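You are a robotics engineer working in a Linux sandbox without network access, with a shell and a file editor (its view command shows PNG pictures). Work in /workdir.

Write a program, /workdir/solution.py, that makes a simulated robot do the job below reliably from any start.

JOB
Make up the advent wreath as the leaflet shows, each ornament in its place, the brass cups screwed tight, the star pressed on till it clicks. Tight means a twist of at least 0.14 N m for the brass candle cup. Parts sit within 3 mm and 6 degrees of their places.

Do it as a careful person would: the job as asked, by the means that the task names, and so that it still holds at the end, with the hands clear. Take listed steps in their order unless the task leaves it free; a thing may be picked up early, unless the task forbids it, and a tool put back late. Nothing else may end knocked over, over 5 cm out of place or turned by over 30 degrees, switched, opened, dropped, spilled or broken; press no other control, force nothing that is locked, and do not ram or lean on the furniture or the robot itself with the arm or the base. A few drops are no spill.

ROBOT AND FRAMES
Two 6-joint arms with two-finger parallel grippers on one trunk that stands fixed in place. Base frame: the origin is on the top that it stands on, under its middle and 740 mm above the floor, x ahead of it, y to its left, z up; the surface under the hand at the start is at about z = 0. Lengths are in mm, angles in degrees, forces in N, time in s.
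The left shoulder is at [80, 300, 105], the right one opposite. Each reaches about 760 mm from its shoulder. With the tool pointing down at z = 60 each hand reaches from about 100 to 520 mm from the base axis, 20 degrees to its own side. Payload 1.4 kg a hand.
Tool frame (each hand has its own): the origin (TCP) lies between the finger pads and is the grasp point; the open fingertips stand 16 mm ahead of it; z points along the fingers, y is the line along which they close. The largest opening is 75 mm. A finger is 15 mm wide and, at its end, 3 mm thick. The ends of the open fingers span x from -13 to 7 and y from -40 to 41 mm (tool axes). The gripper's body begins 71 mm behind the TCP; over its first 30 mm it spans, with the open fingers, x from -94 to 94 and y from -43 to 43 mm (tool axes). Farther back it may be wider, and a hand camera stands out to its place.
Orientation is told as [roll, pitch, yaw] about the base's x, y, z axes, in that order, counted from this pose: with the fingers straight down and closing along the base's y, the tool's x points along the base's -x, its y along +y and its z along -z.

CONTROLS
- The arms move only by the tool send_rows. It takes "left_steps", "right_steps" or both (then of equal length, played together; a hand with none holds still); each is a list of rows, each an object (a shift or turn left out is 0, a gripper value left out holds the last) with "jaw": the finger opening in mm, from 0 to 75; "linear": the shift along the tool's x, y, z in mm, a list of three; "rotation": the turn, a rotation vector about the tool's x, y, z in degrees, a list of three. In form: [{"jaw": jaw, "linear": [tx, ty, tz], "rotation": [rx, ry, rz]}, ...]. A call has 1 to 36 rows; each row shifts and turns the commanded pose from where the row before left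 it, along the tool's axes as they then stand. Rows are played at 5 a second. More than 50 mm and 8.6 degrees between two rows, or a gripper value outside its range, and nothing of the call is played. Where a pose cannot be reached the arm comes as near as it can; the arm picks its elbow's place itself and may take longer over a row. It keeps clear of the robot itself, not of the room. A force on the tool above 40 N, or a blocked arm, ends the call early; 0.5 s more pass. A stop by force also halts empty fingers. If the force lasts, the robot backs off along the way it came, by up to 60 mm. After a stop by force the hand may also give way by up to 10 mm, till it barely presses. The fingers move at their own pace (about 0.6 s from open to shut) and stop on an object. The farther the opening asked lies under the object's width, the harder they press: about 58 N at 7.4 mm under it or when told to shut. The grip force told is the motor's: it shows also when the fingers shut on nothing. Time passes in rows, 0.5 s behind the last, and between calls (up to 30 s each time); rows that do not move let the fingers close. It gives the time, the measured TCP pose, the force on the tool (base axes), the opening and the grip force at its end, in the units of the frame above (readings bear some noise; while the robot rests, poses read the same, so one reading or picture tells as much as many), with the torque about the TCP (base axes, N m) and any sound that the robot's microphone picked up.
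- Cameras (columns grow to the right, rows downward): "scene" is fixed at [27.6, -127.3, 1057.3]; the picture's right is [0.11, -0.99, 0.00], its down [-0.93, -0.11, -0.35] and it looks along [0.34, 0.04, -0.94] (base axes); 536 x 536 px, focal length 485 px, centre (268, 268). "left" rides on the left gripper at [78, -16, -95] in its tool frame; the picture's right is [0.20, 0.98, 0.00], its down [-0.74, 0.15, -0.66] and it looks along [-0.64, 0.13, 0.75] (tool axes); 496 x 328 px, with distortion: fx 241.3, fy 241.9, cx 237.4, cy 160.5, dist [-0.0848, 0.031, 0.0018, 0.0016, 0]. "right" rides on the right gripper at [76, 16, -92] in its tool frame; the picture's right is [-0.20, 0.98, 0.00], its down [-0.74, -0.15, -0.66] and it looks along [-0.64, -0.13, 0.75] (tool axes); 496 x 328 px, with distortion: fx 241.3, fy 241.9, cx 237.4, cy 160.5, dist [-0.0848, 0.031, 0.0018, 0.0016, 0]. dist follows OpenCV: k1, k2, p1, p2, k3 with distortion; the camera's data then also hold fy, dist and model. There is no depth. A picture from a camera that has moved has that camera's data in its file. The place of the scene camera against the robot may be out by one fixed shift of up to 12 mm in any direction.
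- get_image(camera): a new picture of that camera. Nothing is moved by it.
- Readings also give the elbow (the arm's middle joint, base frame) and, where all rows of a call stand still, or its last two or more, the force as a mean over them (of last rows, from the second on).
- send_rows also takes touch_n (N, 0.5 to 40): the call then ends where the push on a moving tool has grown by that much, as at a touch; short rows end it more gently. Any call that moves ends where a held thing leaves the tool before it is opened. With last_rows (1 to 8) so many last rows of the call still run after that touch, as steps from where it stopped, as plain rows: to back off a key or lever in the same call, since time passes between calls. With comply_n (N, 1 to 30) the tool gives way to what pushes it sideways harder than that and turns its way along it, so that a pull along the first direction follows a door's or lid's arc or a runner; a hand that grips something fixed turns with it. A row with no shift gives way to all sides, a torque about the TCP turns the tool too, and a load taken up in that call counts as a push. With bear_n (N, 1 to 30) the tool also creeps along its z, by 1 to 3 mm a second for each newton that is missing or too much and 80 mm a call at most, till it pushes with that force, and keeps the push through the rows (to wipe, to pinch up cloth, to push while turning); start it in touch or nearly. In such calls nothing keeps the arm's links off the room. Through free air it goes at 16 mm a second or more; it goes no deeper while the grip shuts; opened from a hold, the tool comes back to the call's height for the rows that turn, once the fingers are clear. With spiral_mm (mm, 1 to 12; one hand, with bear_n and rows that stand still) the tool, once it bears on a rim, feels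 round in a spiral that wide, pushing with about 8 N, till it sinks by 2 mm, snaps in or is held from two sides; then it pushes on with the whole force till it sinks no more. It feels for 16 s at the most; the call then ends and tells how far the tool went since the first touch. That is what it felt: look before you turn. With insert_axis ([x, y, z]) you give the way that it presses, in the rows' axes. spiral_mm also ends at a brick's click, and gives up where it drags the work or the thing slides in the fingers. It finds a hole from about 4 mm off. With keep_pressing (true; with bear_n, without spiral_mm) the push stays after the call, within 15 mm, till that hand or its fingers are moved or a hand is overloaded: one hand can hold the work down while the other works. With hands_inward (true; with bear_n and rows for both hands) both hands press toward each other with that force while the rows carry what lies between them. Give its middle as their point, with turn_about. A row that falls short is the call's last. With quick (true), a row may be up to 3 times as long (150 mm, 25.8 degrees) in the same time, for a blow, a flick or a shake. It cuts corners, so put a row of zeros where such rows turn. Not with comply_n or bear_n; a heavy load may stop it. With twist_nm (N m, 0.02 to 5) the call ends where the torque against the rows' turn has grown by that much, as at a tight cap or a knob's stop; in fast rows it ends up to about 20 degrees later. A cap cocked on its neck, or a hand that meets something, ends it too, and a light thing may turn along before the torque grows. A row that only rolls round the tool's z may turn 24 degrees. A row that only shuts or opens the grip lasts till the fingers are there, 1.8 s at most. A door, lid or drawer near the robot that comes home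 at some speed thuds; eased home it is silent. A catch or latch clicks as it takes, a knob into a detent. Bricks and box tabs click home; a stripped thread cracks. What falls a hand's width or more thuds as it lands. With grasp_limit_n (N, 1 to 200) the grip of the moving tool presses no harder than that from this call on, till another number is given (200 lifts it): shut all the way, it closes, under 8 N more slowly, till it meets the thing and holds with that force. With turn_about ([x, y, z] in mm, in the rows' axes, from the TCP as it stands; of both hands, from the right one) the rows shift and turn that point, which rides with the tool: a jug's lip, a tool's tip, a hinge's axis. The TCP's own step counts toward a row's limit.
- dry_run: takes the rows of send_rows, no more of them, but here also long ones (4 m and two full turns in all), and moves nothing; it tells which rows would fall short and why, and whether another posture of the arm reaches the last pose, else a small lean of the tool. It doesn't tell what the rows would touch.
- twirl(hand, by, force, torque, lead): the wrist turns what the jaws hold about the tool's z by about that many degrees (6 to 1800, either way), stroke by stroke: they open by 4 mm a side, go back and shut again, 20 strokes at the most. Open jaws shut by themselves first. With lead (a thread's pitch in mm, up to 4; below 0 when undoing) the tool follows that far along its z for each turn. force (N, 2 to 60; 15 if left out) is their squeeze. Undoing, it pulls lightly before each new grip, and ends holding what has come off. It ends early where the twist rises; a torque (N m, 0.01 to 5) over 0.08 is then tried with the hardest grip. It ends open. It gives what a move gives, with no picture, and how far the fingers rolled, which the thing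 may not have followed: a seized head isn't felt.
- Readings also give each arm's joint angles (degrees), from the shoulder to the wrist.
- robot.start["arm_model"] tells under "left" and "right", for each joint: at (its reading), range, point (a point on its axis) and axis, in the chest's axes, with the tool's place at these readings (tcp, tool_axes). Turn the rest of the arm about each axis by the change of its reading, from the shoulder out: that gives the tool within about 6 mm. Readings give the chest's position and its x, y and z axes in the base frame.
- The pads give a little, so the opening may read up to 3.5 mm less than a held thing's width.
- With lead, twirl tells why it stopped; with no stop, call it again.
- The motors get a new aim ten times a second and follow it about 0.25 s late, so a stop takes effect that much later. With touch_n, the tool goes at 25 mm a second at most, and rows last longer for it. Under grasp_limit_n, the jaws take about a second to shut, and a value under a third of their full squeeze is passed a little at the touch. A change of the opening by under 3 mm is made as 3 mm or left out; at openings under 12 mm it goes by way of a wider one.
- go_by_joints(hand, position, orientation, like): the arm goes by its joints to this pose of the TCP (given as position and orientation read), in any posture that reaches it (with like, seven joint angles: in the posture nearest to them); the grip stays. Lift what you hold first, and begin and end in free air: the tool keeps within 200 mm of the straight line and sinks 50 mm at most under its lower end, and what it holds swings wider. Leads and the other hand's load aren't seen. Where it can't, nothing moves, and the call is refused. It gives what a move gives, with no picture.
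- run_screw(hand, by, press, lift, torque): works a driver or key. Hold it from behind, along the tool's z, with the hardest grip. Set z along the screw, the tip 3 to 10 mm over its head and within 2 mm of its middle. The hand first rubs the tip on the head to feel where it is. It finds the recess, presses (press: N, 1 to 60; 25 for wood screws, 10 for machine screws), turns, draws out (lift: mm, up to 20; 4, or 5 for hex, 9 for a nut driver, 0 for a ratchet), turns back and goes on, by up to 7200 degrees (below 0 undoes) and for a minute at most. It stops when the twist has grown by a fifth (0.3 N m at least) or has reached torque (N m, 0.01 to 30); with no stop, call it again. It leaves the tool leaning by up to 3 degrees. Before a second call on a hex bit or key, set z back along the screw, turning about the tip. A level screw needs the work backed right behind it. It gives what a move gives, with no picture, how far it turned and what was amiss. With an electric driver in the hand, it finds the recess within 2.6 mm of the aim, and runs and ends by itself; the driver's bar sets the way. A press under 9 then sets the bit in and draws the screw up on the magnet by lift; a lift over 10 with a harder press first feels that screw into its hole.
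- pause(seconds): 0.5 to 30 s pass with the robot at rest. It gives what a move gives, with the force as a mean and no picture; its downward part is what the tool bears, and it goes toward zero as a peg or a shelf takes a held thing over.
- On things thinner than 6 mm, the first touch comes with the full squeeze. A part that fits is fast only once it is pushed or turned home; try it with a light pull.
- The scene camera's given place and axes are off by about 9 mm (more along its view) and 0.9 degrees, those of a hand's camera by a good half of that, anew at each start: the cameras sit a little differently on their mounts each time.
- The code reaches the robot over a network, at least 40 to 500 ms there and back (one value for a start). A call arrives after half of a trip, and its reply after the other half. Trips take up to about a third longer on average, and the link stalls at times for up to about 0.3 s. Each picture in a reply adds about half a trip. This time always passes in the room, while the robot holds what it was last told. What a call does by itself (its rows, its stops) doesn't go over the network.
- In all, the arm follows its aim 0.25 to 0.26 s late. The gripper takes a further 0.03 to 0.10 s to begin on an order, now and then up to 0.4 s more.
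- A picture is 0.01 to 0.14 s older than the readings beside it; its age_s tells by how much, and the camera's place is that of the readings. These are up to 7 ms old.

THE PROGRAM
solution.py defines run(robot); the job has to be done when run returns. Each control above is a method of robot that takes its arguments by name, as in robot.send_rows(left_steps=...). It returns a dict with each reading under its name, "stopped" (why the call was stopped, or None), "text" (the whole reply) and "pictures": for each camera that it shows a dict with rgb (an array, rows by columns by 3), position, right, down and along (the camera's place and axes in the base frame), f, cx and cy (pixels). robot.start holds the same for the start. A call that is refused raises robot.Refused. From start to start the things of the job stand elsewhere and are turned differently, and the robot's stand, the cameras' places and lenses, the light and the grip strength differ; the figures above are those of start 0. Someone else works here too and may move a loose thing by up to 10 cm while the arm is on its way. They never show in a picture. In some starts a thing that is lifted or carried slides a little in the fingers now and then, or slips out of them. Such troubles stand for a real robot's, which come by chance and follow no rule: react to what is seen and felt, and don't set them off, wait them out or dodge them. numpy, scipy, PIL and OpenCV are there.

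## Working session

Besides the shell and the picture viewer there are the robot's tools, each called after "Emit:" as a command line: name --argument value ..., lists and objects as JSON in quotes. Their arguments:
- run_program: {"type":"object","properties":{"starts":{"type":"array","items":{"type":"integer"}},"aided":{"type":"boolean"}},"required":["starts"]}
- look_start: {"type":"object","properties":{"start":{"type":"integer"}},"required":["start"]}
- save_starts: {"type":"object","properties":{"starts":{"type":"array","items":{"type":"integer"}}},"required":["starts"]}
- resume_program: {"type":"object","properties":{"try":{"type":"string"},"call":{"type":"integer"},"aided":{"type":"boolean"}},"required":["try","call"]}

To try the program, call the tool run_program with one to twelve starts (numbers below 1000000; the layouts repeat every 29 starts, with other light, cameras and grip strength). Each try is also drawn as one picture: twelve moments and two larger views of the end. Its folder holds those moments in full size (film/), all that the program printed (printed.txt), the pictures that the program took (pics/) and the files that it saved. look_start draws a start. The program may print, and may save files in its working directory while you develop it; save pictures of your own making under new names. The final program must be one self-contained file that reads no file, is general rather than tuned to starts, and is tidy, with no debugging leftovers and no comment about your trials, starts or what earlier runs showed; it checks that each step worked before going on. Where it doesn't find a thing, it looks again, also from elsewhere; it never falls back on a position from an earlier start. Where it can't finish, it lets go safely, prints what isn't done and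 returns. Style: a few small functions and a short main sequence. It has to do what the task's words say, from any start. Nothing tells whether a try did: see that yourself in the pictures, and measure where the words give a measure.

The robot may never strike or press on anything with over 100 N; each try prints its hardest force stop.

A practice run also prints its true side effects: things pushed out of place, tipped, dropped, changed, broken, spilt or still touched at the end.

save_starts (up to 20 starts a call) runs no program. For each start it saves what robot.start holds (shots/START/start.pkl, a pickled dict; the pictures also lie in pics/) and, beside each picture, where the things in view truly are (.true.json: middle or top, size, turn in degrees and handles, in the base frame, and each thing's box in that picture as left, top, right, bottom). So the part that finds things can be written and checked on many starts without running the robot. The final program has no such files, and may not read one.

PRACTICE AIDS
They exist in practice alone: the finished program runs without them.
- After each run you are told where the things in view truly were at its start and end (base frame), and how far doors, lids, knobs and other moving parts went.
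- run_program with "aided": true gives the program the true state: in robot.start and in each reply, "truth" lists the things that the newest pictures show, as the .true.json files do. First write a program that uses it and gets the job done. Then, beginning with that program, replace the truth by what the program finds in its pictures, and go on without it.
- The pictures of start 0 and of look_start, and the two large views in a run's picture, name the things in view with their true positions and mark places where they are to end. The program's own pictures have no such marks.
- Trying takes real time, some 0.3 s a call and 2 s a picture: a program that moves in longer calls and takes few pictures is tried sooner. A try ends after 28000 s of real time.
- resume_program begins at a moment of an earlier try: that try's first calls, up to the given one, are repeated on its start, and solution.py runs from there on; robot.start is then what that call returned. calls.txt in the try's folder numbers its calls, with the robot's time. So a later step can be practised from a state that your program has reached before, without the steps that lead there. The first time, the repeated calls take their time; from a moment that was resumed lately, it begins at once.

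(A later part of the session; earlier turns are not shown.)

```bash
cd /workdir; sed -n 1,520p solution.py
```

```text
"""Makes up the advent wreath of the leaflet: cups, fir and star, picks, candles.

Lengths are in mm and angles in degrees. A pose is a pair (position, rotation matrix).
"""
import cmath
import collections
import contextlib
import copy
import itertools

import cv2
import numpy as np
from scipy import ndimage
from scipy.sparse.csgraph import dijkstra
from scipy.spatial import KDTree
from scipy.spatial.transform import Rotation

UP = np.array([0., 0., 1.])
LEVEL = np.eye(3)
CHANCE = np.random.default_rng(0)


class Trouble(Exception):
    """A step did not work out; the caller may look again and retry."""


TROUBLES = Trouble, ValueError, IndexError, cv2.error   # the others come of a picture or a search that yields nothing


# ---------------------------------------------------------------- geometry

def unit(v):
    v = np.asarray(v, float)
    return v / np.maximum(np.linalg.norm(v, axis=-1, keepdims=True), 1e-9)


def norm(v):
    return np.linalg.norm(v, axis=-1)


def spin(axis, degrees):
    """Rotation about the x, y or z axis (0, 1, 2); an array of angles gives a stack."""
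    a = np.radians(degrees)
    i, j = (axis + 1) % 3, (axis + 2) % 3
    R = np.zeros(np.shape(a) + (3, 3))
    R[..., axis, axis] = 1
    R[..., i, i] = R[..., j, j] = np.cos(a)
    R[..., j, i] = np.sin(a)
    R[..., i, j] = -np.sin(a)
    return R


def turn(vector):
    return cv2.Rodrigues(np.radians(np.asarray(vector, float)))[0]


def turn_of(R):
    return Rotation.from_matrix(R).as_rotvec(degrees=True)


def angle(a, b):
    return np.degrees(np.arccos(np.clip(unit(a) @ unit(b), -1, 1)))


def bearing(v):
    return np.degrees(np.arctan2(v[..., 1], v[..., 0]))


def wrap(degrees, period=360):
    return (degrees + period / 2) % period - period / 2


def swing(a, b):
    """The smallest rotation that takes direction a to direction b."""
    return turn(unit(np.cross(a, b) + [1e-12, 0, 0]) * angle(a, b))


def compose(a, b):
    return a[0] + (a[1] @ np.asarray(b[0])[..., None])[..., 0], a[1] @ b[1]


def put(pose, points):
    return points @ pose[1].T + pose[0]


def inverse(a):
    return -a[1].T @ a[0], a[1].T


def shifted(pose, by):
    return pose[0] + by, pose[1]


def blend(a, b, share):
    return a[0] + (b[0] - a[0]) * share, a[1] @ turn(turn_of(a[1].T @ b[1]) * share)


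def steps_between(a, b, shift, degrees):
    return int(np.ceil(max(norm(b[0] - a[0]) / shift, norm(turn_of(a[1].T @ b[1])) / degrees, 1)))


def tool_axes(yaw, lean=0., side=0.):
    """Fingers down, leaning forward (away from the hand's camera) by lean."""
    return spin(2, yaw) @ spin(1, -lean) @ spin(0, side) @ np.diag([-1., 1., -1.])


# ---------------------------------------------------------------- kinematics

JOINT_LOW = np.array([-120., -80., 25., -88., -88., -118.])
JOINT_HIGH = np.array([120., 110., 170., 88., 88., 118.])
WRIST_TO_TCP = np.array([44., 0., 166.3])


def links(base, q):
    """Elbow, wrist hinge, wrist centre and tool pose for joint angles q (or a stack of them)."""
    q = np.asarray(q, float)
    R = base[1] @ spin(2, q[..., 0])
    shoulder = base[0] + R @ [20., 0., 0.]
    R = R @ spin(1, q[..., 1])
    elbow = shoulder + R @ [0., 0., 264.]
    R = R @ spin(1, q[..., 2])
    hinge = elbow + R @ [-60., 0., 245.]
    R = R @ spin(1, q[..., 3])
    wrist = hinge + R @ [0., 0., 74.]
    R = R @ spin(0, q[..., 4]) @ spin(2, q[..., 5])
    return elbow, hinge, wrist, (wrist + R @ WRIST_TO_TCP, R)


def forward(base, q):
    return links(base, q)[3]


def levers(q):
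    """The lever, in metres, with which the hand's weight bends each joint."""
    elbow, hinge, wrist, (tcp, axes) = links((0 * UP, LEVEL), q)
    weight, across = tcp - axes @ [35., 0., 110.], spin(2, q[..., 0])
    roll_axes = (across @ spin(1, q[..., 1:4].sum(-1)))[..., 0], axes[..., 2]
    joints = zip((0, 0, elbow, hinge, wrist, wrist), (UP, *[across[..., 1]] * 3, *roll_axes))
    return np.stack([(np.cross(UP, weight - at) * axis).sum(-1) for at, axis in joints], -1) / 1000


def backward(base, pose):
    """Joint angles for a tool pose (or a stack); beyond reach the elbow comes out straighter than it can be."""
    pose = compose(inverse(base), pose)
    w = pose[0] - pose[1] @ WRIST_TO_TCP
    yaw = bearing(w)
    M = spin(2, -yaw) @ pose[1]
    side = -np.degrees(np.arcsin(np.clip(M[..., 1, 2], -1, 1)))
    pitch = (np.degrees(np.arctan2(M[..., 0, 2], M[..., 2, 2])) + 30) % 360 - 30
    roll = bearing((spin(0, -side) @ spin(1, -pitch) @ M)[..., 0])
    out = norm(w[..., :2]) - 20 - 74 * np.sin(np.radians(pitch))
    high = w[..., 2] - 74 * np.cos(np.radians(pitch))
    upper, fore = 264., np.hypot(60, 245)
    bend = np.arccos(np.clip((out ** 2 + high ** 2 - upper ** 2 - fore ** 2) / (2 * upper * fore), -1, 1))
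    shoulder = np.degrees(np.arctan2(out, high) - np.arctan2(fore * np.sin(bend), upper + fore * np.cos(bend)))
    elbow = np.degrees(bend + np.arctan2(60, 245))
    return np.stack([yaw, shoulder, elbow, pitch - shoulder - elbow, side, roll], -1)


def joint_room(q):
    """Degrees left to the nearest joint limit, or to where the wrist would stand over the shoulder."""
    out = np.sin(np.radians(np.cumsum(q[..., 1:4], -1) - [0, 13.8, 0])) @ [264, 252, 74] + 20
    return np.minimum(np.minimum(q - JOINT_LOW, JOINT_HIGH - q).min(axis=-1), (out - 50) / 4)


# ---------------------------------------------------------------- pictures

class View:
    """A hand camera's picture with the camera's pose."""

    def __init__(self, picture, pose):
        self.rgb = np.asarray(picture["rgb"])
        self.pose, self.masks = pose, None
        self.focal = np.array([picture["f"], picture.get("fy", picture["f"])])
        self.middle = np.array([picture["cx"], picture["cy"]]) - 0.5
        self.dist = np.array(picture.get("dist", np.zeros(5)), float)

    def project(self, points, pose=None):
        eye, R = pose or self.pose
        local = (points - eye[..., None, :]) @ R if eye.ndim > 1 else (points - eye) @ R
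        depth = np.maximum(local[..., 2], 1e-3)
        x, y = np.clip(local[..., 0] / depth, -2, 2), np.clip(local[..., 1] / depth, -2, 2)
        k1, k2, p1, p2, _ = self.dist
        r2 = x * x + y * y
        k = 1 + r2 * (k1 + r2 * k2)
        bent = [x * k + 2 * p1 * x * y + p2 * (r2 + 2 * x * x), y * k + p1 * (r2 + 2 * y * y) + 2 * p2 * x * y]
        return np.stack(bent, -1) * self.focal + self.middle

    def rays(self, pixels):
        flat = (np.asarray(pixels, float) - self.middle) / self.focal
        flat = cv2.undistortPoints(flat.reshape(-1, 1, 2), np.eye(3), self.dist).reshape(-1, 2)
        return unit(np.c_[flat, np.ones(len(flat))]) @ self.pose[1].T

    def on_level(self, pixels, z):
        rays = self.rays(pixels)
        return self.pose[0] + rays * ((z - self.pose[0][2]) / np.minimum(rays[:, 2], -1e-3))[:, None]

    def shows(self, pixels, margin=0):
        size = np.array(self.rgb.shape[1::-1])
        return np.all((pixels >= margin) & (pixels <= size - 1 - margin), axis=-1)

    def sees(self, pixels, margin=0):
        """Which pixels lie in the picture and are not covered by the gripper."""
        column, row = np.moveaxis(np.clip(pixels.round().astype(int), 0, np.array(self.rgb.shape[1::-1]) - 1), -1, 0)
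        return self.shows(pixels, margin) & (self.covered[row, column] == 0)


# ---------------------------------------------------------------- the arms

DEAD_BAND = np.array([0.21, 0.48, 0.50, 0.35, 0.36, 0.31])   # command minus reading in a moving joint
BACKLASH = np.array([0.14, 0., 0., 0., 0.06, 0.06])          # reading minus true angle in a moving joint
STIFFNESS = np.radians([80., 80., 80., 10., 10., 10.])       # N m per degree
HOME = np.array([0., -12., 88., 76., 0., 0.])
FINGER = np.array([(16.5, -3, 3), (-1, -16, 5), (-13, -25.5, 7.5), (-49, -55, 23), (-71, -76, 24)])   # z, front x, thickness


def nominal_mount(sign):
    along = unit([-0.643, 0.133 * sign, 0.754])
    right = unit(np.cross([0, 0, 1], along)) * -1
    return np.array([78., -16. * sign, -94.7]), np.c_[right, np.cross(along, right), along]


def hand_mask(view, mount, jaw):
    """Where the gripper covers its own camera's picture."""
    pieces = [list(itertools.product((-94, 8), (-50, 50), (-63, -90)))]
    pieces += [[(x, side * (jaw / 2 + y), z) for z, front, thick in ends for x in (front, 6.5) for y in (0, thick)]
               for side in (-1, 1) for ends in zip(FINGER, FINGER[1:])]
    mask = np.zeros(view.rgb.shape[:2], np.uint8)
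    for corners in pieces:
        cv2.fillConvexPoly(mask, cv2.convexHull(view.project(np.array(corners), mount).round().astype(np.int32)), 1)
    return cv2.dilate(mask, np.ones((3, 3)))


class Arm:
    """One arm, moved in true poses: its readings are corrected by calibrated base, joint offsets and flex."""

    def __init__(self, robot, side):
        self.robot, self.side = robot, side
        self.sign = 1 if side == "left" else -1
        self.base = self.read_base = np.array([60., 300. * self.sign, 105.]), LEVEL
        self.offsets, self.flex = np.zeros((2, 6))
        self.lag = np.zeros(6)
        self.mount = nominal_mount(self.sign)
        self.tips = self.blind = None   # where the open fingertips show in the hand's camera; a view with open fingers
        self.load = self.grip = None   # the part in the hand and how it is gripped
        self.held = self.sure = None   # its pose in the tool's frame: as last seen, and as last known beyond one view
        self.sounds, self.free_height = "", 0.
        self.mishaps = []   # postures in which a step went wrong
        self.read_q = None
        self.take(robot.start)
        self.command = forward(self.read_base, self.read_q)

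    def take(self, reply):
        roll, pitch, yaw = reply[self.side + "_orientation"]
        pose = np.array(reply[self.side + "_position"], float), tool_axes(yaw, -pitch, roll)
        q = backward(self.read_base, pose)
        if self.read_q is not None:
            self.lag = np.clip(self.lag + q - self.read_q, -BACKLASH, BACKLASH)
        self.read_q = q
        self.width = reply[self.side + "_grip_width"]
        self.twist = reply[self.side + "_ft_torque"][2]
        self.sounds += str(reply.get("heard") or "")
        self.reply = reply

    def error(self, q):
        return self.offsets + self.flex * levers(q)

    @property
    def root(self):
        return self.base[0]

    @property
    def q(self):
        return self.read_q - self.lag + self.error(self.read_q)

    @property
    def pose(self):
        return forward(self.base, self.q)

    @property
    def parked(self):
        return norm(self.q - HOME) < 5

    def joints(self, pose):
        return backward(self.base, pose)

    def room(self, q):
        """Degrees left to the nearest joint limit."""
        return np.minimum(joint_room(q - self.offsets), joint_room(q) + 2)

    def send(self, rows, **options):
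        """Plays rows and keeps track of the commanded pose. Tells whether they ran to their end."""
        try:
            self.take(self.robot.send_rows(**{self.side + "_steps": rows}, **options))
        except self.robot.Refused as refusal:
            raise Trouble(f"the {self.side} arm refused: {refusal}")
        whole = not (self.reply["stopped"] or "out of reach" in self.reply["text"])
        for row in rows:
            self.command = compose(self.command, (row.get("linear", np.zeros(3)), turn(row.get("rotation", [0, 0, 0]))))
        if not whole or "bear_n" in options or "comply_n" in options:
            self.command = forward(self.read_base, self.read_q)
        return whole

    def rows(self, commands):
        """Rows that take the command through these joint angles, rounded as the robot rounds them."""
        rows, command = [], self.command
        for pose in zip(*forward(self.read_base, np.clip(commands, JOINT_LOW + 0.3, JOINT_HIGH - 0.3))):
            for left in range(steps_between(command, pose, 48, 8.4), 0, -1):
                shift, rotation = compose(inverse(command), blend(command, pose, 1 / left))
                rows.append({"linear": shift.round(1).tolist(), "rotation": turn_of(rotation).round(2).tolist()})
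                command = compose(command, (rows[-1]["linear"], turn(rows[-1]["rotation"])))
        return rows

    def follow(self, path, jaw=None, still=0, free=True, **options):
        """Runs through true joint angles, leading each joint by its friction's dead band.

        In free air, what it misses the end by corrects the pose that the robot is thought to aim at.
        """
        path = np.vstack([self.q, path])
        slack, lag, commands = backward(self.read_base, self.command) - self.read_q, self.lag, []
        for before, q in zip(path, path[1:]):
            slack = np.clip(slack + 4 * (q - before), -DEAD_BAND, DEAD_BAND)
            lag = np.clip(lag + 2 * (q - before), -BACKLASH, BACKLASH)
            commands.append(q - self.error(q - self.offsets) + lag + slack)
        rows = self.rows(commands) + [{}] * still
        if jaw is not None:
            rows[0]["jaw"] = float(jaw)
        if not all(self.send(rows[first:first + 36], **options) for first in range(0, len(rows), 36)):
            return False
        if free:
            aim = backward(self.read_base, self.command) - 0.27 * np.clip(path[-1] - self.q, -2, 2)
            self.command = forward(self.read_base, aim)
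        return True

    def line(self, goal, step=20., start=None):
        """Joint angles along the straight way to a pose."""
        start = start or self.pose
        count = steps_between(start, goal, step, 6)
        return np.array([self.joints(blend(start, goal, i / count)) for i in range(1, count + 1)])

    def sweep(self, start, goal):
        """Joint angles along the even way between two postures, in steps that fit a row."""
        for count in itertools.count(1):
            path = np.linspace(start, goal, count + 1)
            places, turns = forward(self.base, path)
            cosine = (np.einsum("nij,nij->n", turns[1:], turns[:-1]) - 1) / 2
            if norm(np.diff(places, axis=0)).max() < 32 and cosine.min() > np.cos(np.radians(6.5)):
                return path[1:]

    def run_up(self, goal, rise=8.):
        """Joint angles that go up and come down to a pose with every joint sliding: small steps only stick."""
        q = self.joints(goal)
        start = self.joints(shifted(goal, rise * UP)) + [0.8 if self.load else 0.4, 0, 0, 0, 0.6, 0.6]
        return np.vstack([self.sweep(self.q, start), np.linspace(start, q, 4)])

    def settle(self, goal, within=1., tries=3):
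        for _ in range(tries):
            if norm((goal[0] - self.pose[0]) * [1, 1, 0.4]) < within:
                break
            self.run(self.run_up(goal))

    def move(self, goal, step=8., **options):
        """Moves straight."""
        path = self.line(goal, step)
        if self.room(path).min() < 0:
            raise Trouble(f"the {self.side} arm cannot reach there")
        self.run(path, **options)

    def run(self, path, **options):
        if not self.follow(path, **options):
            raise Trouble(f"the {self.side} arm did not arrive: {self.reply['stopped'] or 'out of reach'}")

    def push(self, pose, newtons):
        """Bears down at a pose, by aiming the soft joints past it."""
        q = self.joints(pose)
        sink = (pose[0][2] - forward(self.base, q + 0.01 * np.eye(6))[0][:, 2]) / 1000 / np.radians(0.01)
        self.follow(np.linspace(self.q, q + sink * newtons / STIFFNESS, 5)[1:], still=1, free=False)

    def set_jaw(self, width, force=None):
        options = {"grasp_limit_n": force} if force else {}
        self.send([{"jaw": float(width)}, {}], **options)

    def look(self):
        picture = self.robot.get_image(camera=self.side)["pictures"][self.side]
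        view = View(picture, compose(self.pose, self.mount))
        view.arm, view.joints, view.covered = self, self.read_q - self.lag, hand_mask(view, self.mount, self.width)
        if self.width > 70:
            self.blind = copy.copy(view)
        return view


# ---------------------------------------------------------------- the wreath as a landmark

WREATH_TOP, WREATH_RADIUS, PITCH_RADIUS, STUD_HEIGHT = 34., 116., 74., 7.
IS_STUD = np.array([0, 1, 0, 1, 0, 1, 0, 1, 0])
SEATS = np.vstack([spin(2, 45. * np.arange(8)) @ [PITCH_RADIUS, 0, 0], [0, 0, 0]])   # 0 is opposite the bow
MARKS = SEATS + np.outer(IS_STUD, UP) * STUD_HEIGHT / 2
BOW = np.array([-122., 0., -12.])
FINGERTIPS = np.array([[4.3, -39., 15.1], [4.3, 39., 15.1]])   # apexes of the open fingers in the pictures
USUAL_FLEX = np.array([0, 0.6, 0.6, 2.5, 8, 0])   # degrees per metre of lever
# How far an arm may differ from its drawing: joint offsets, flex, camera place and turn, base place and tilt.
SPREADS = np.r_[1, 1, 1.2, 3, 3, 3, 0.1, 0.6, 2, 2, 1.8, 3, 5, 5, 6, 0.4, 0.4, 0.4, 9, 4, 3, 0.4, 0.35]


def wreath_pose(x, y, yaw):
    return np.array([x, y, WREATH_TOP]), spin(2, yaw)


def find_marks(rgb):
    """Small dark holes and brass studs on a bright ground, as rows of column, row, brassiness."""
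    blue = cv2.GaussianBlur(rgb[..., 2].astype(np.float32), (0, 0), 0.6)
    ground = cv2.morphologyEx(blue, cv2.MORPH_CLOSE, cv2.getStructuringElement(cv2.MORPH_ELLIPSE, (35, 35)))
    count, labels, stats, _ = cv2.connectedComponentsWithStats((blue < 0.6 * ground).astype(np.uint8))
    marks = []
    for i in range(1, count):
        x, y, w, h, area = stats[i]
        inside = min(x, y, rgb.shape[1] - x - w, rgb.shape[0] - y - h) >= 4
        if not (inside and 6 <= area <= 900 and area > 0.5 * w * h and max(w, h) < 4.5 * min(w, h)):
            continue
        box = np.s_[y - 4:y + h + 4, x - 4:x + w + 4]
        spot = labels[box] == i
        near = ndimage.binary_dilation(spot, iterations=2)
        ring = ndimage.binary_dilation(spot, iterations=4) & ~near
        dim, bright = np.percentile(blue[box][ring], [5, 50])
        if dim < 0.75 * bright or bright < 70:
            continue
        weight = np.clip((0.9 * bright - blue[box]) / max(0.9 * bright - np.median(blue[box][spot]), 1), 0, 1) * near
        weight[ndimage.binary_erosion(ndimage.binary_fill_holes(spot))] = 1
        row, column = ndimage.center_of_mass(weight + 1e-6 * spot)
        tint = rgb[box][spot].mean(0) / rgb[box][ring].mean(0)
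        marks.append((column + x - 4, row + y - 4, np.clip(tint[0] / tint[2] - 1, 0, 0.6)))
    return np.array(marks, float).reshape(-1, 3)


def match_marks(view, yaw, leeway):
    """Finds the pattern of holes and studs anywhere in a view. Gives its rough x, y and yaw, or None."""
    marks = find_marks(view.rgb)
    points = view.on_level(marks[:, :2], WREATH_TOP + 1) if len(marks) else np.zeros((0, 3))
    near = norm(points - view.pose[0]) < 600
    marks, seen = marks[near], points[near, 0] + 1j * points[near, 1]
    model = (MARKS[:, 0] + 1j * MARKS[:, 1]) * np.exp(1j * np.radians(yaw))
    best, found = 5.4, None
    for (i, j), (a, b) in itertools.product(itertools.combinations(range(len(seen)), 2), itertools.permutations(range(9), 2)):
        factor = (model[a] - model[b]) / (seen[i] - seen[j])
        if not (0.7 < abs(factor) < 1.4 and abs(cmath.phase(factor)) <= np.radians(leeway)):
            continue
        miss = abs(((seen - seen[i]) * factor + model[a])[:, None] - model)
        ids = np.flatnonzero(miss.min(0) < 14)
        matched = marks[miss.argmin(0)[ids]]
        score = (1 - (miss.min(0)[ids] / 14) ** 2).sum() + 2 * (matched[:, 2] - matched[:, 2].mean()) @ IS_STUD[ids]
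        if score > best and len(ids) > 4:
            middle = seen[i] - model[a] / factor
            best, found = score, (middle.real, middle.imag, yaw - np.angle(factor, deg=True))
            view.marks = ids, matched[:, :2]
    return found


def find_fingertips(views):
    """Pixels of the two open fingertips, from the dark shape that all views share."""
    grey = np.percentile([cv2.cvtColor(v.rgb, cv2.COLOR_RGB2GRAY) for v in views], 80, axis=0).astype(np.float32)
    view, mount = views[0], views[0].arm.mount
    pixels = view.project(FINGERTIPS, mount)
    tips = []
    for (u, v), ahead in zip(pixels.astype(int), unit(view.project(FINGERTIPS + UP, mount) - pixels)):
        patch = cv2.resize(grey[v - 32:v + 40, u - 36:u + 36], None, fx=4, fy=4, interpolation=cv2.INTER_CUBIC)
        labels, _ = ndimage.label(patch < np.percentile(patch, [4, 70]).mean())
        finger = np.argwhere(labels == np.bincount(labels[-1], minlength=2)[1:].argmax() + 1)[:, ::-1]
        finger = (finger + 0.5) / 4 - 0.5 + [u - 36, v - 32]
        tips.append(finger[finger @ ahead > (finger @ ahead).max() - 3].mean(0))
    return np.array(tips)


def calibrate(arms, views, guess):
    """Fits the arms' bases, joint offsets, flex and camera mounts, and the wreath, to the marks seen. Gives x, y, yaw."""
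    seen, weights = np.zeros((len(views), 9, 2)), np.zeros((len(views), 9, 1))
    for i, (ids, pixels) in enumerate(view.marks for view in views):
        seen[i, ids], weights[i, ids] = pixels, 1 / 0.25
    joints = np.array([view.joints for view in views])
    bends = levers(joints)
    groups = [[i for i, view in enumerate(views) if view.arm is arm] for arm in arms]
    cuts = [3, 3 + len(SPREADS) * len(arms)]

    def model(arm, own):
        place, axes = nominal_mount(arm.sign)
        base = arm.read_base[0] + own[18:21], turn([own[21] + 0.28 * arm.sign, own[22] - 0.87, 0])
        return own[:6], own[6:12] + USUAL_FLEX, (place + own[12:15], turn(own[15:18]) @ axes), base

    def misses(x):
        wreath, owns, play = (a.reshape(-1, n) for a, n in zip(np.split(x, cuts), (3, len(SPREADS), 3)))
        points = put(wreath_pose(*wreath[0]), MARKS)
        out = [play / 0.6, owns / SPREADS]
        for arm, own, group in zip(arms, owns, groups):
            offsets, flex, mount, base = model(arm, own)
            cameras = shifted(compose(forward(base, (joints + offsets + flex * bends)[group]), mount), play[group])
            out.append((views[group[0]].project(points, cameras) - seen[group]) * weights[group])
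            if arm.tips is not None:
                out.append((views[group[0]].project(FINGERTIPS, mount) - arm.tips) / 0.5)
        return np.concatenate([part.ravel() for part in out])

    x = np.r_[guess, np.zeros(len(SPREADS) * len(arms) + 3 * len(views))]
    for slack in (99, 99, 30, 10, 4, 3, 3, 3):
        now = misses(x)
        trust = 1 / np.hypot(1, now / slack)
        slopes = np.stack([misses(x + step) - now for step in np.eye(len(x)) * 0.001], 1) * trust[:, None] / 0.001
        x -= np.linalg.solve(slopes.T @ slopes + 1e-6 * np.eye(len(x)), slopes.T @ (now * trust))
    for arm, own in zip(arms, x[3:cuts[1]].reshape(len(arms), -1)):
        arm.offsets, arm.flex, arm.mount, arm.base = model(arm, own)
    for view in views:
        view.pose = compose(forward(view.arm.base, view.joints + view.arm.error(view.joints)), view.arm.mount)
    return x[:3]


def viewing_pose(arm, target, yaw, lean, side, distance):
    """The tool pose (or a stack) that shows a point in the part of the picture clear of the fingers."""
    sight = np.multiply.outer(distance, unit([-0.42, 0.1 * arm.sign, 0.9]))
    return compose((target, tool_axes(yaw, lean, side)), (-sight - arm.mount[0], LEVEL))


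# ---------------------------------------------------------------- shapes and colours of the parts
```

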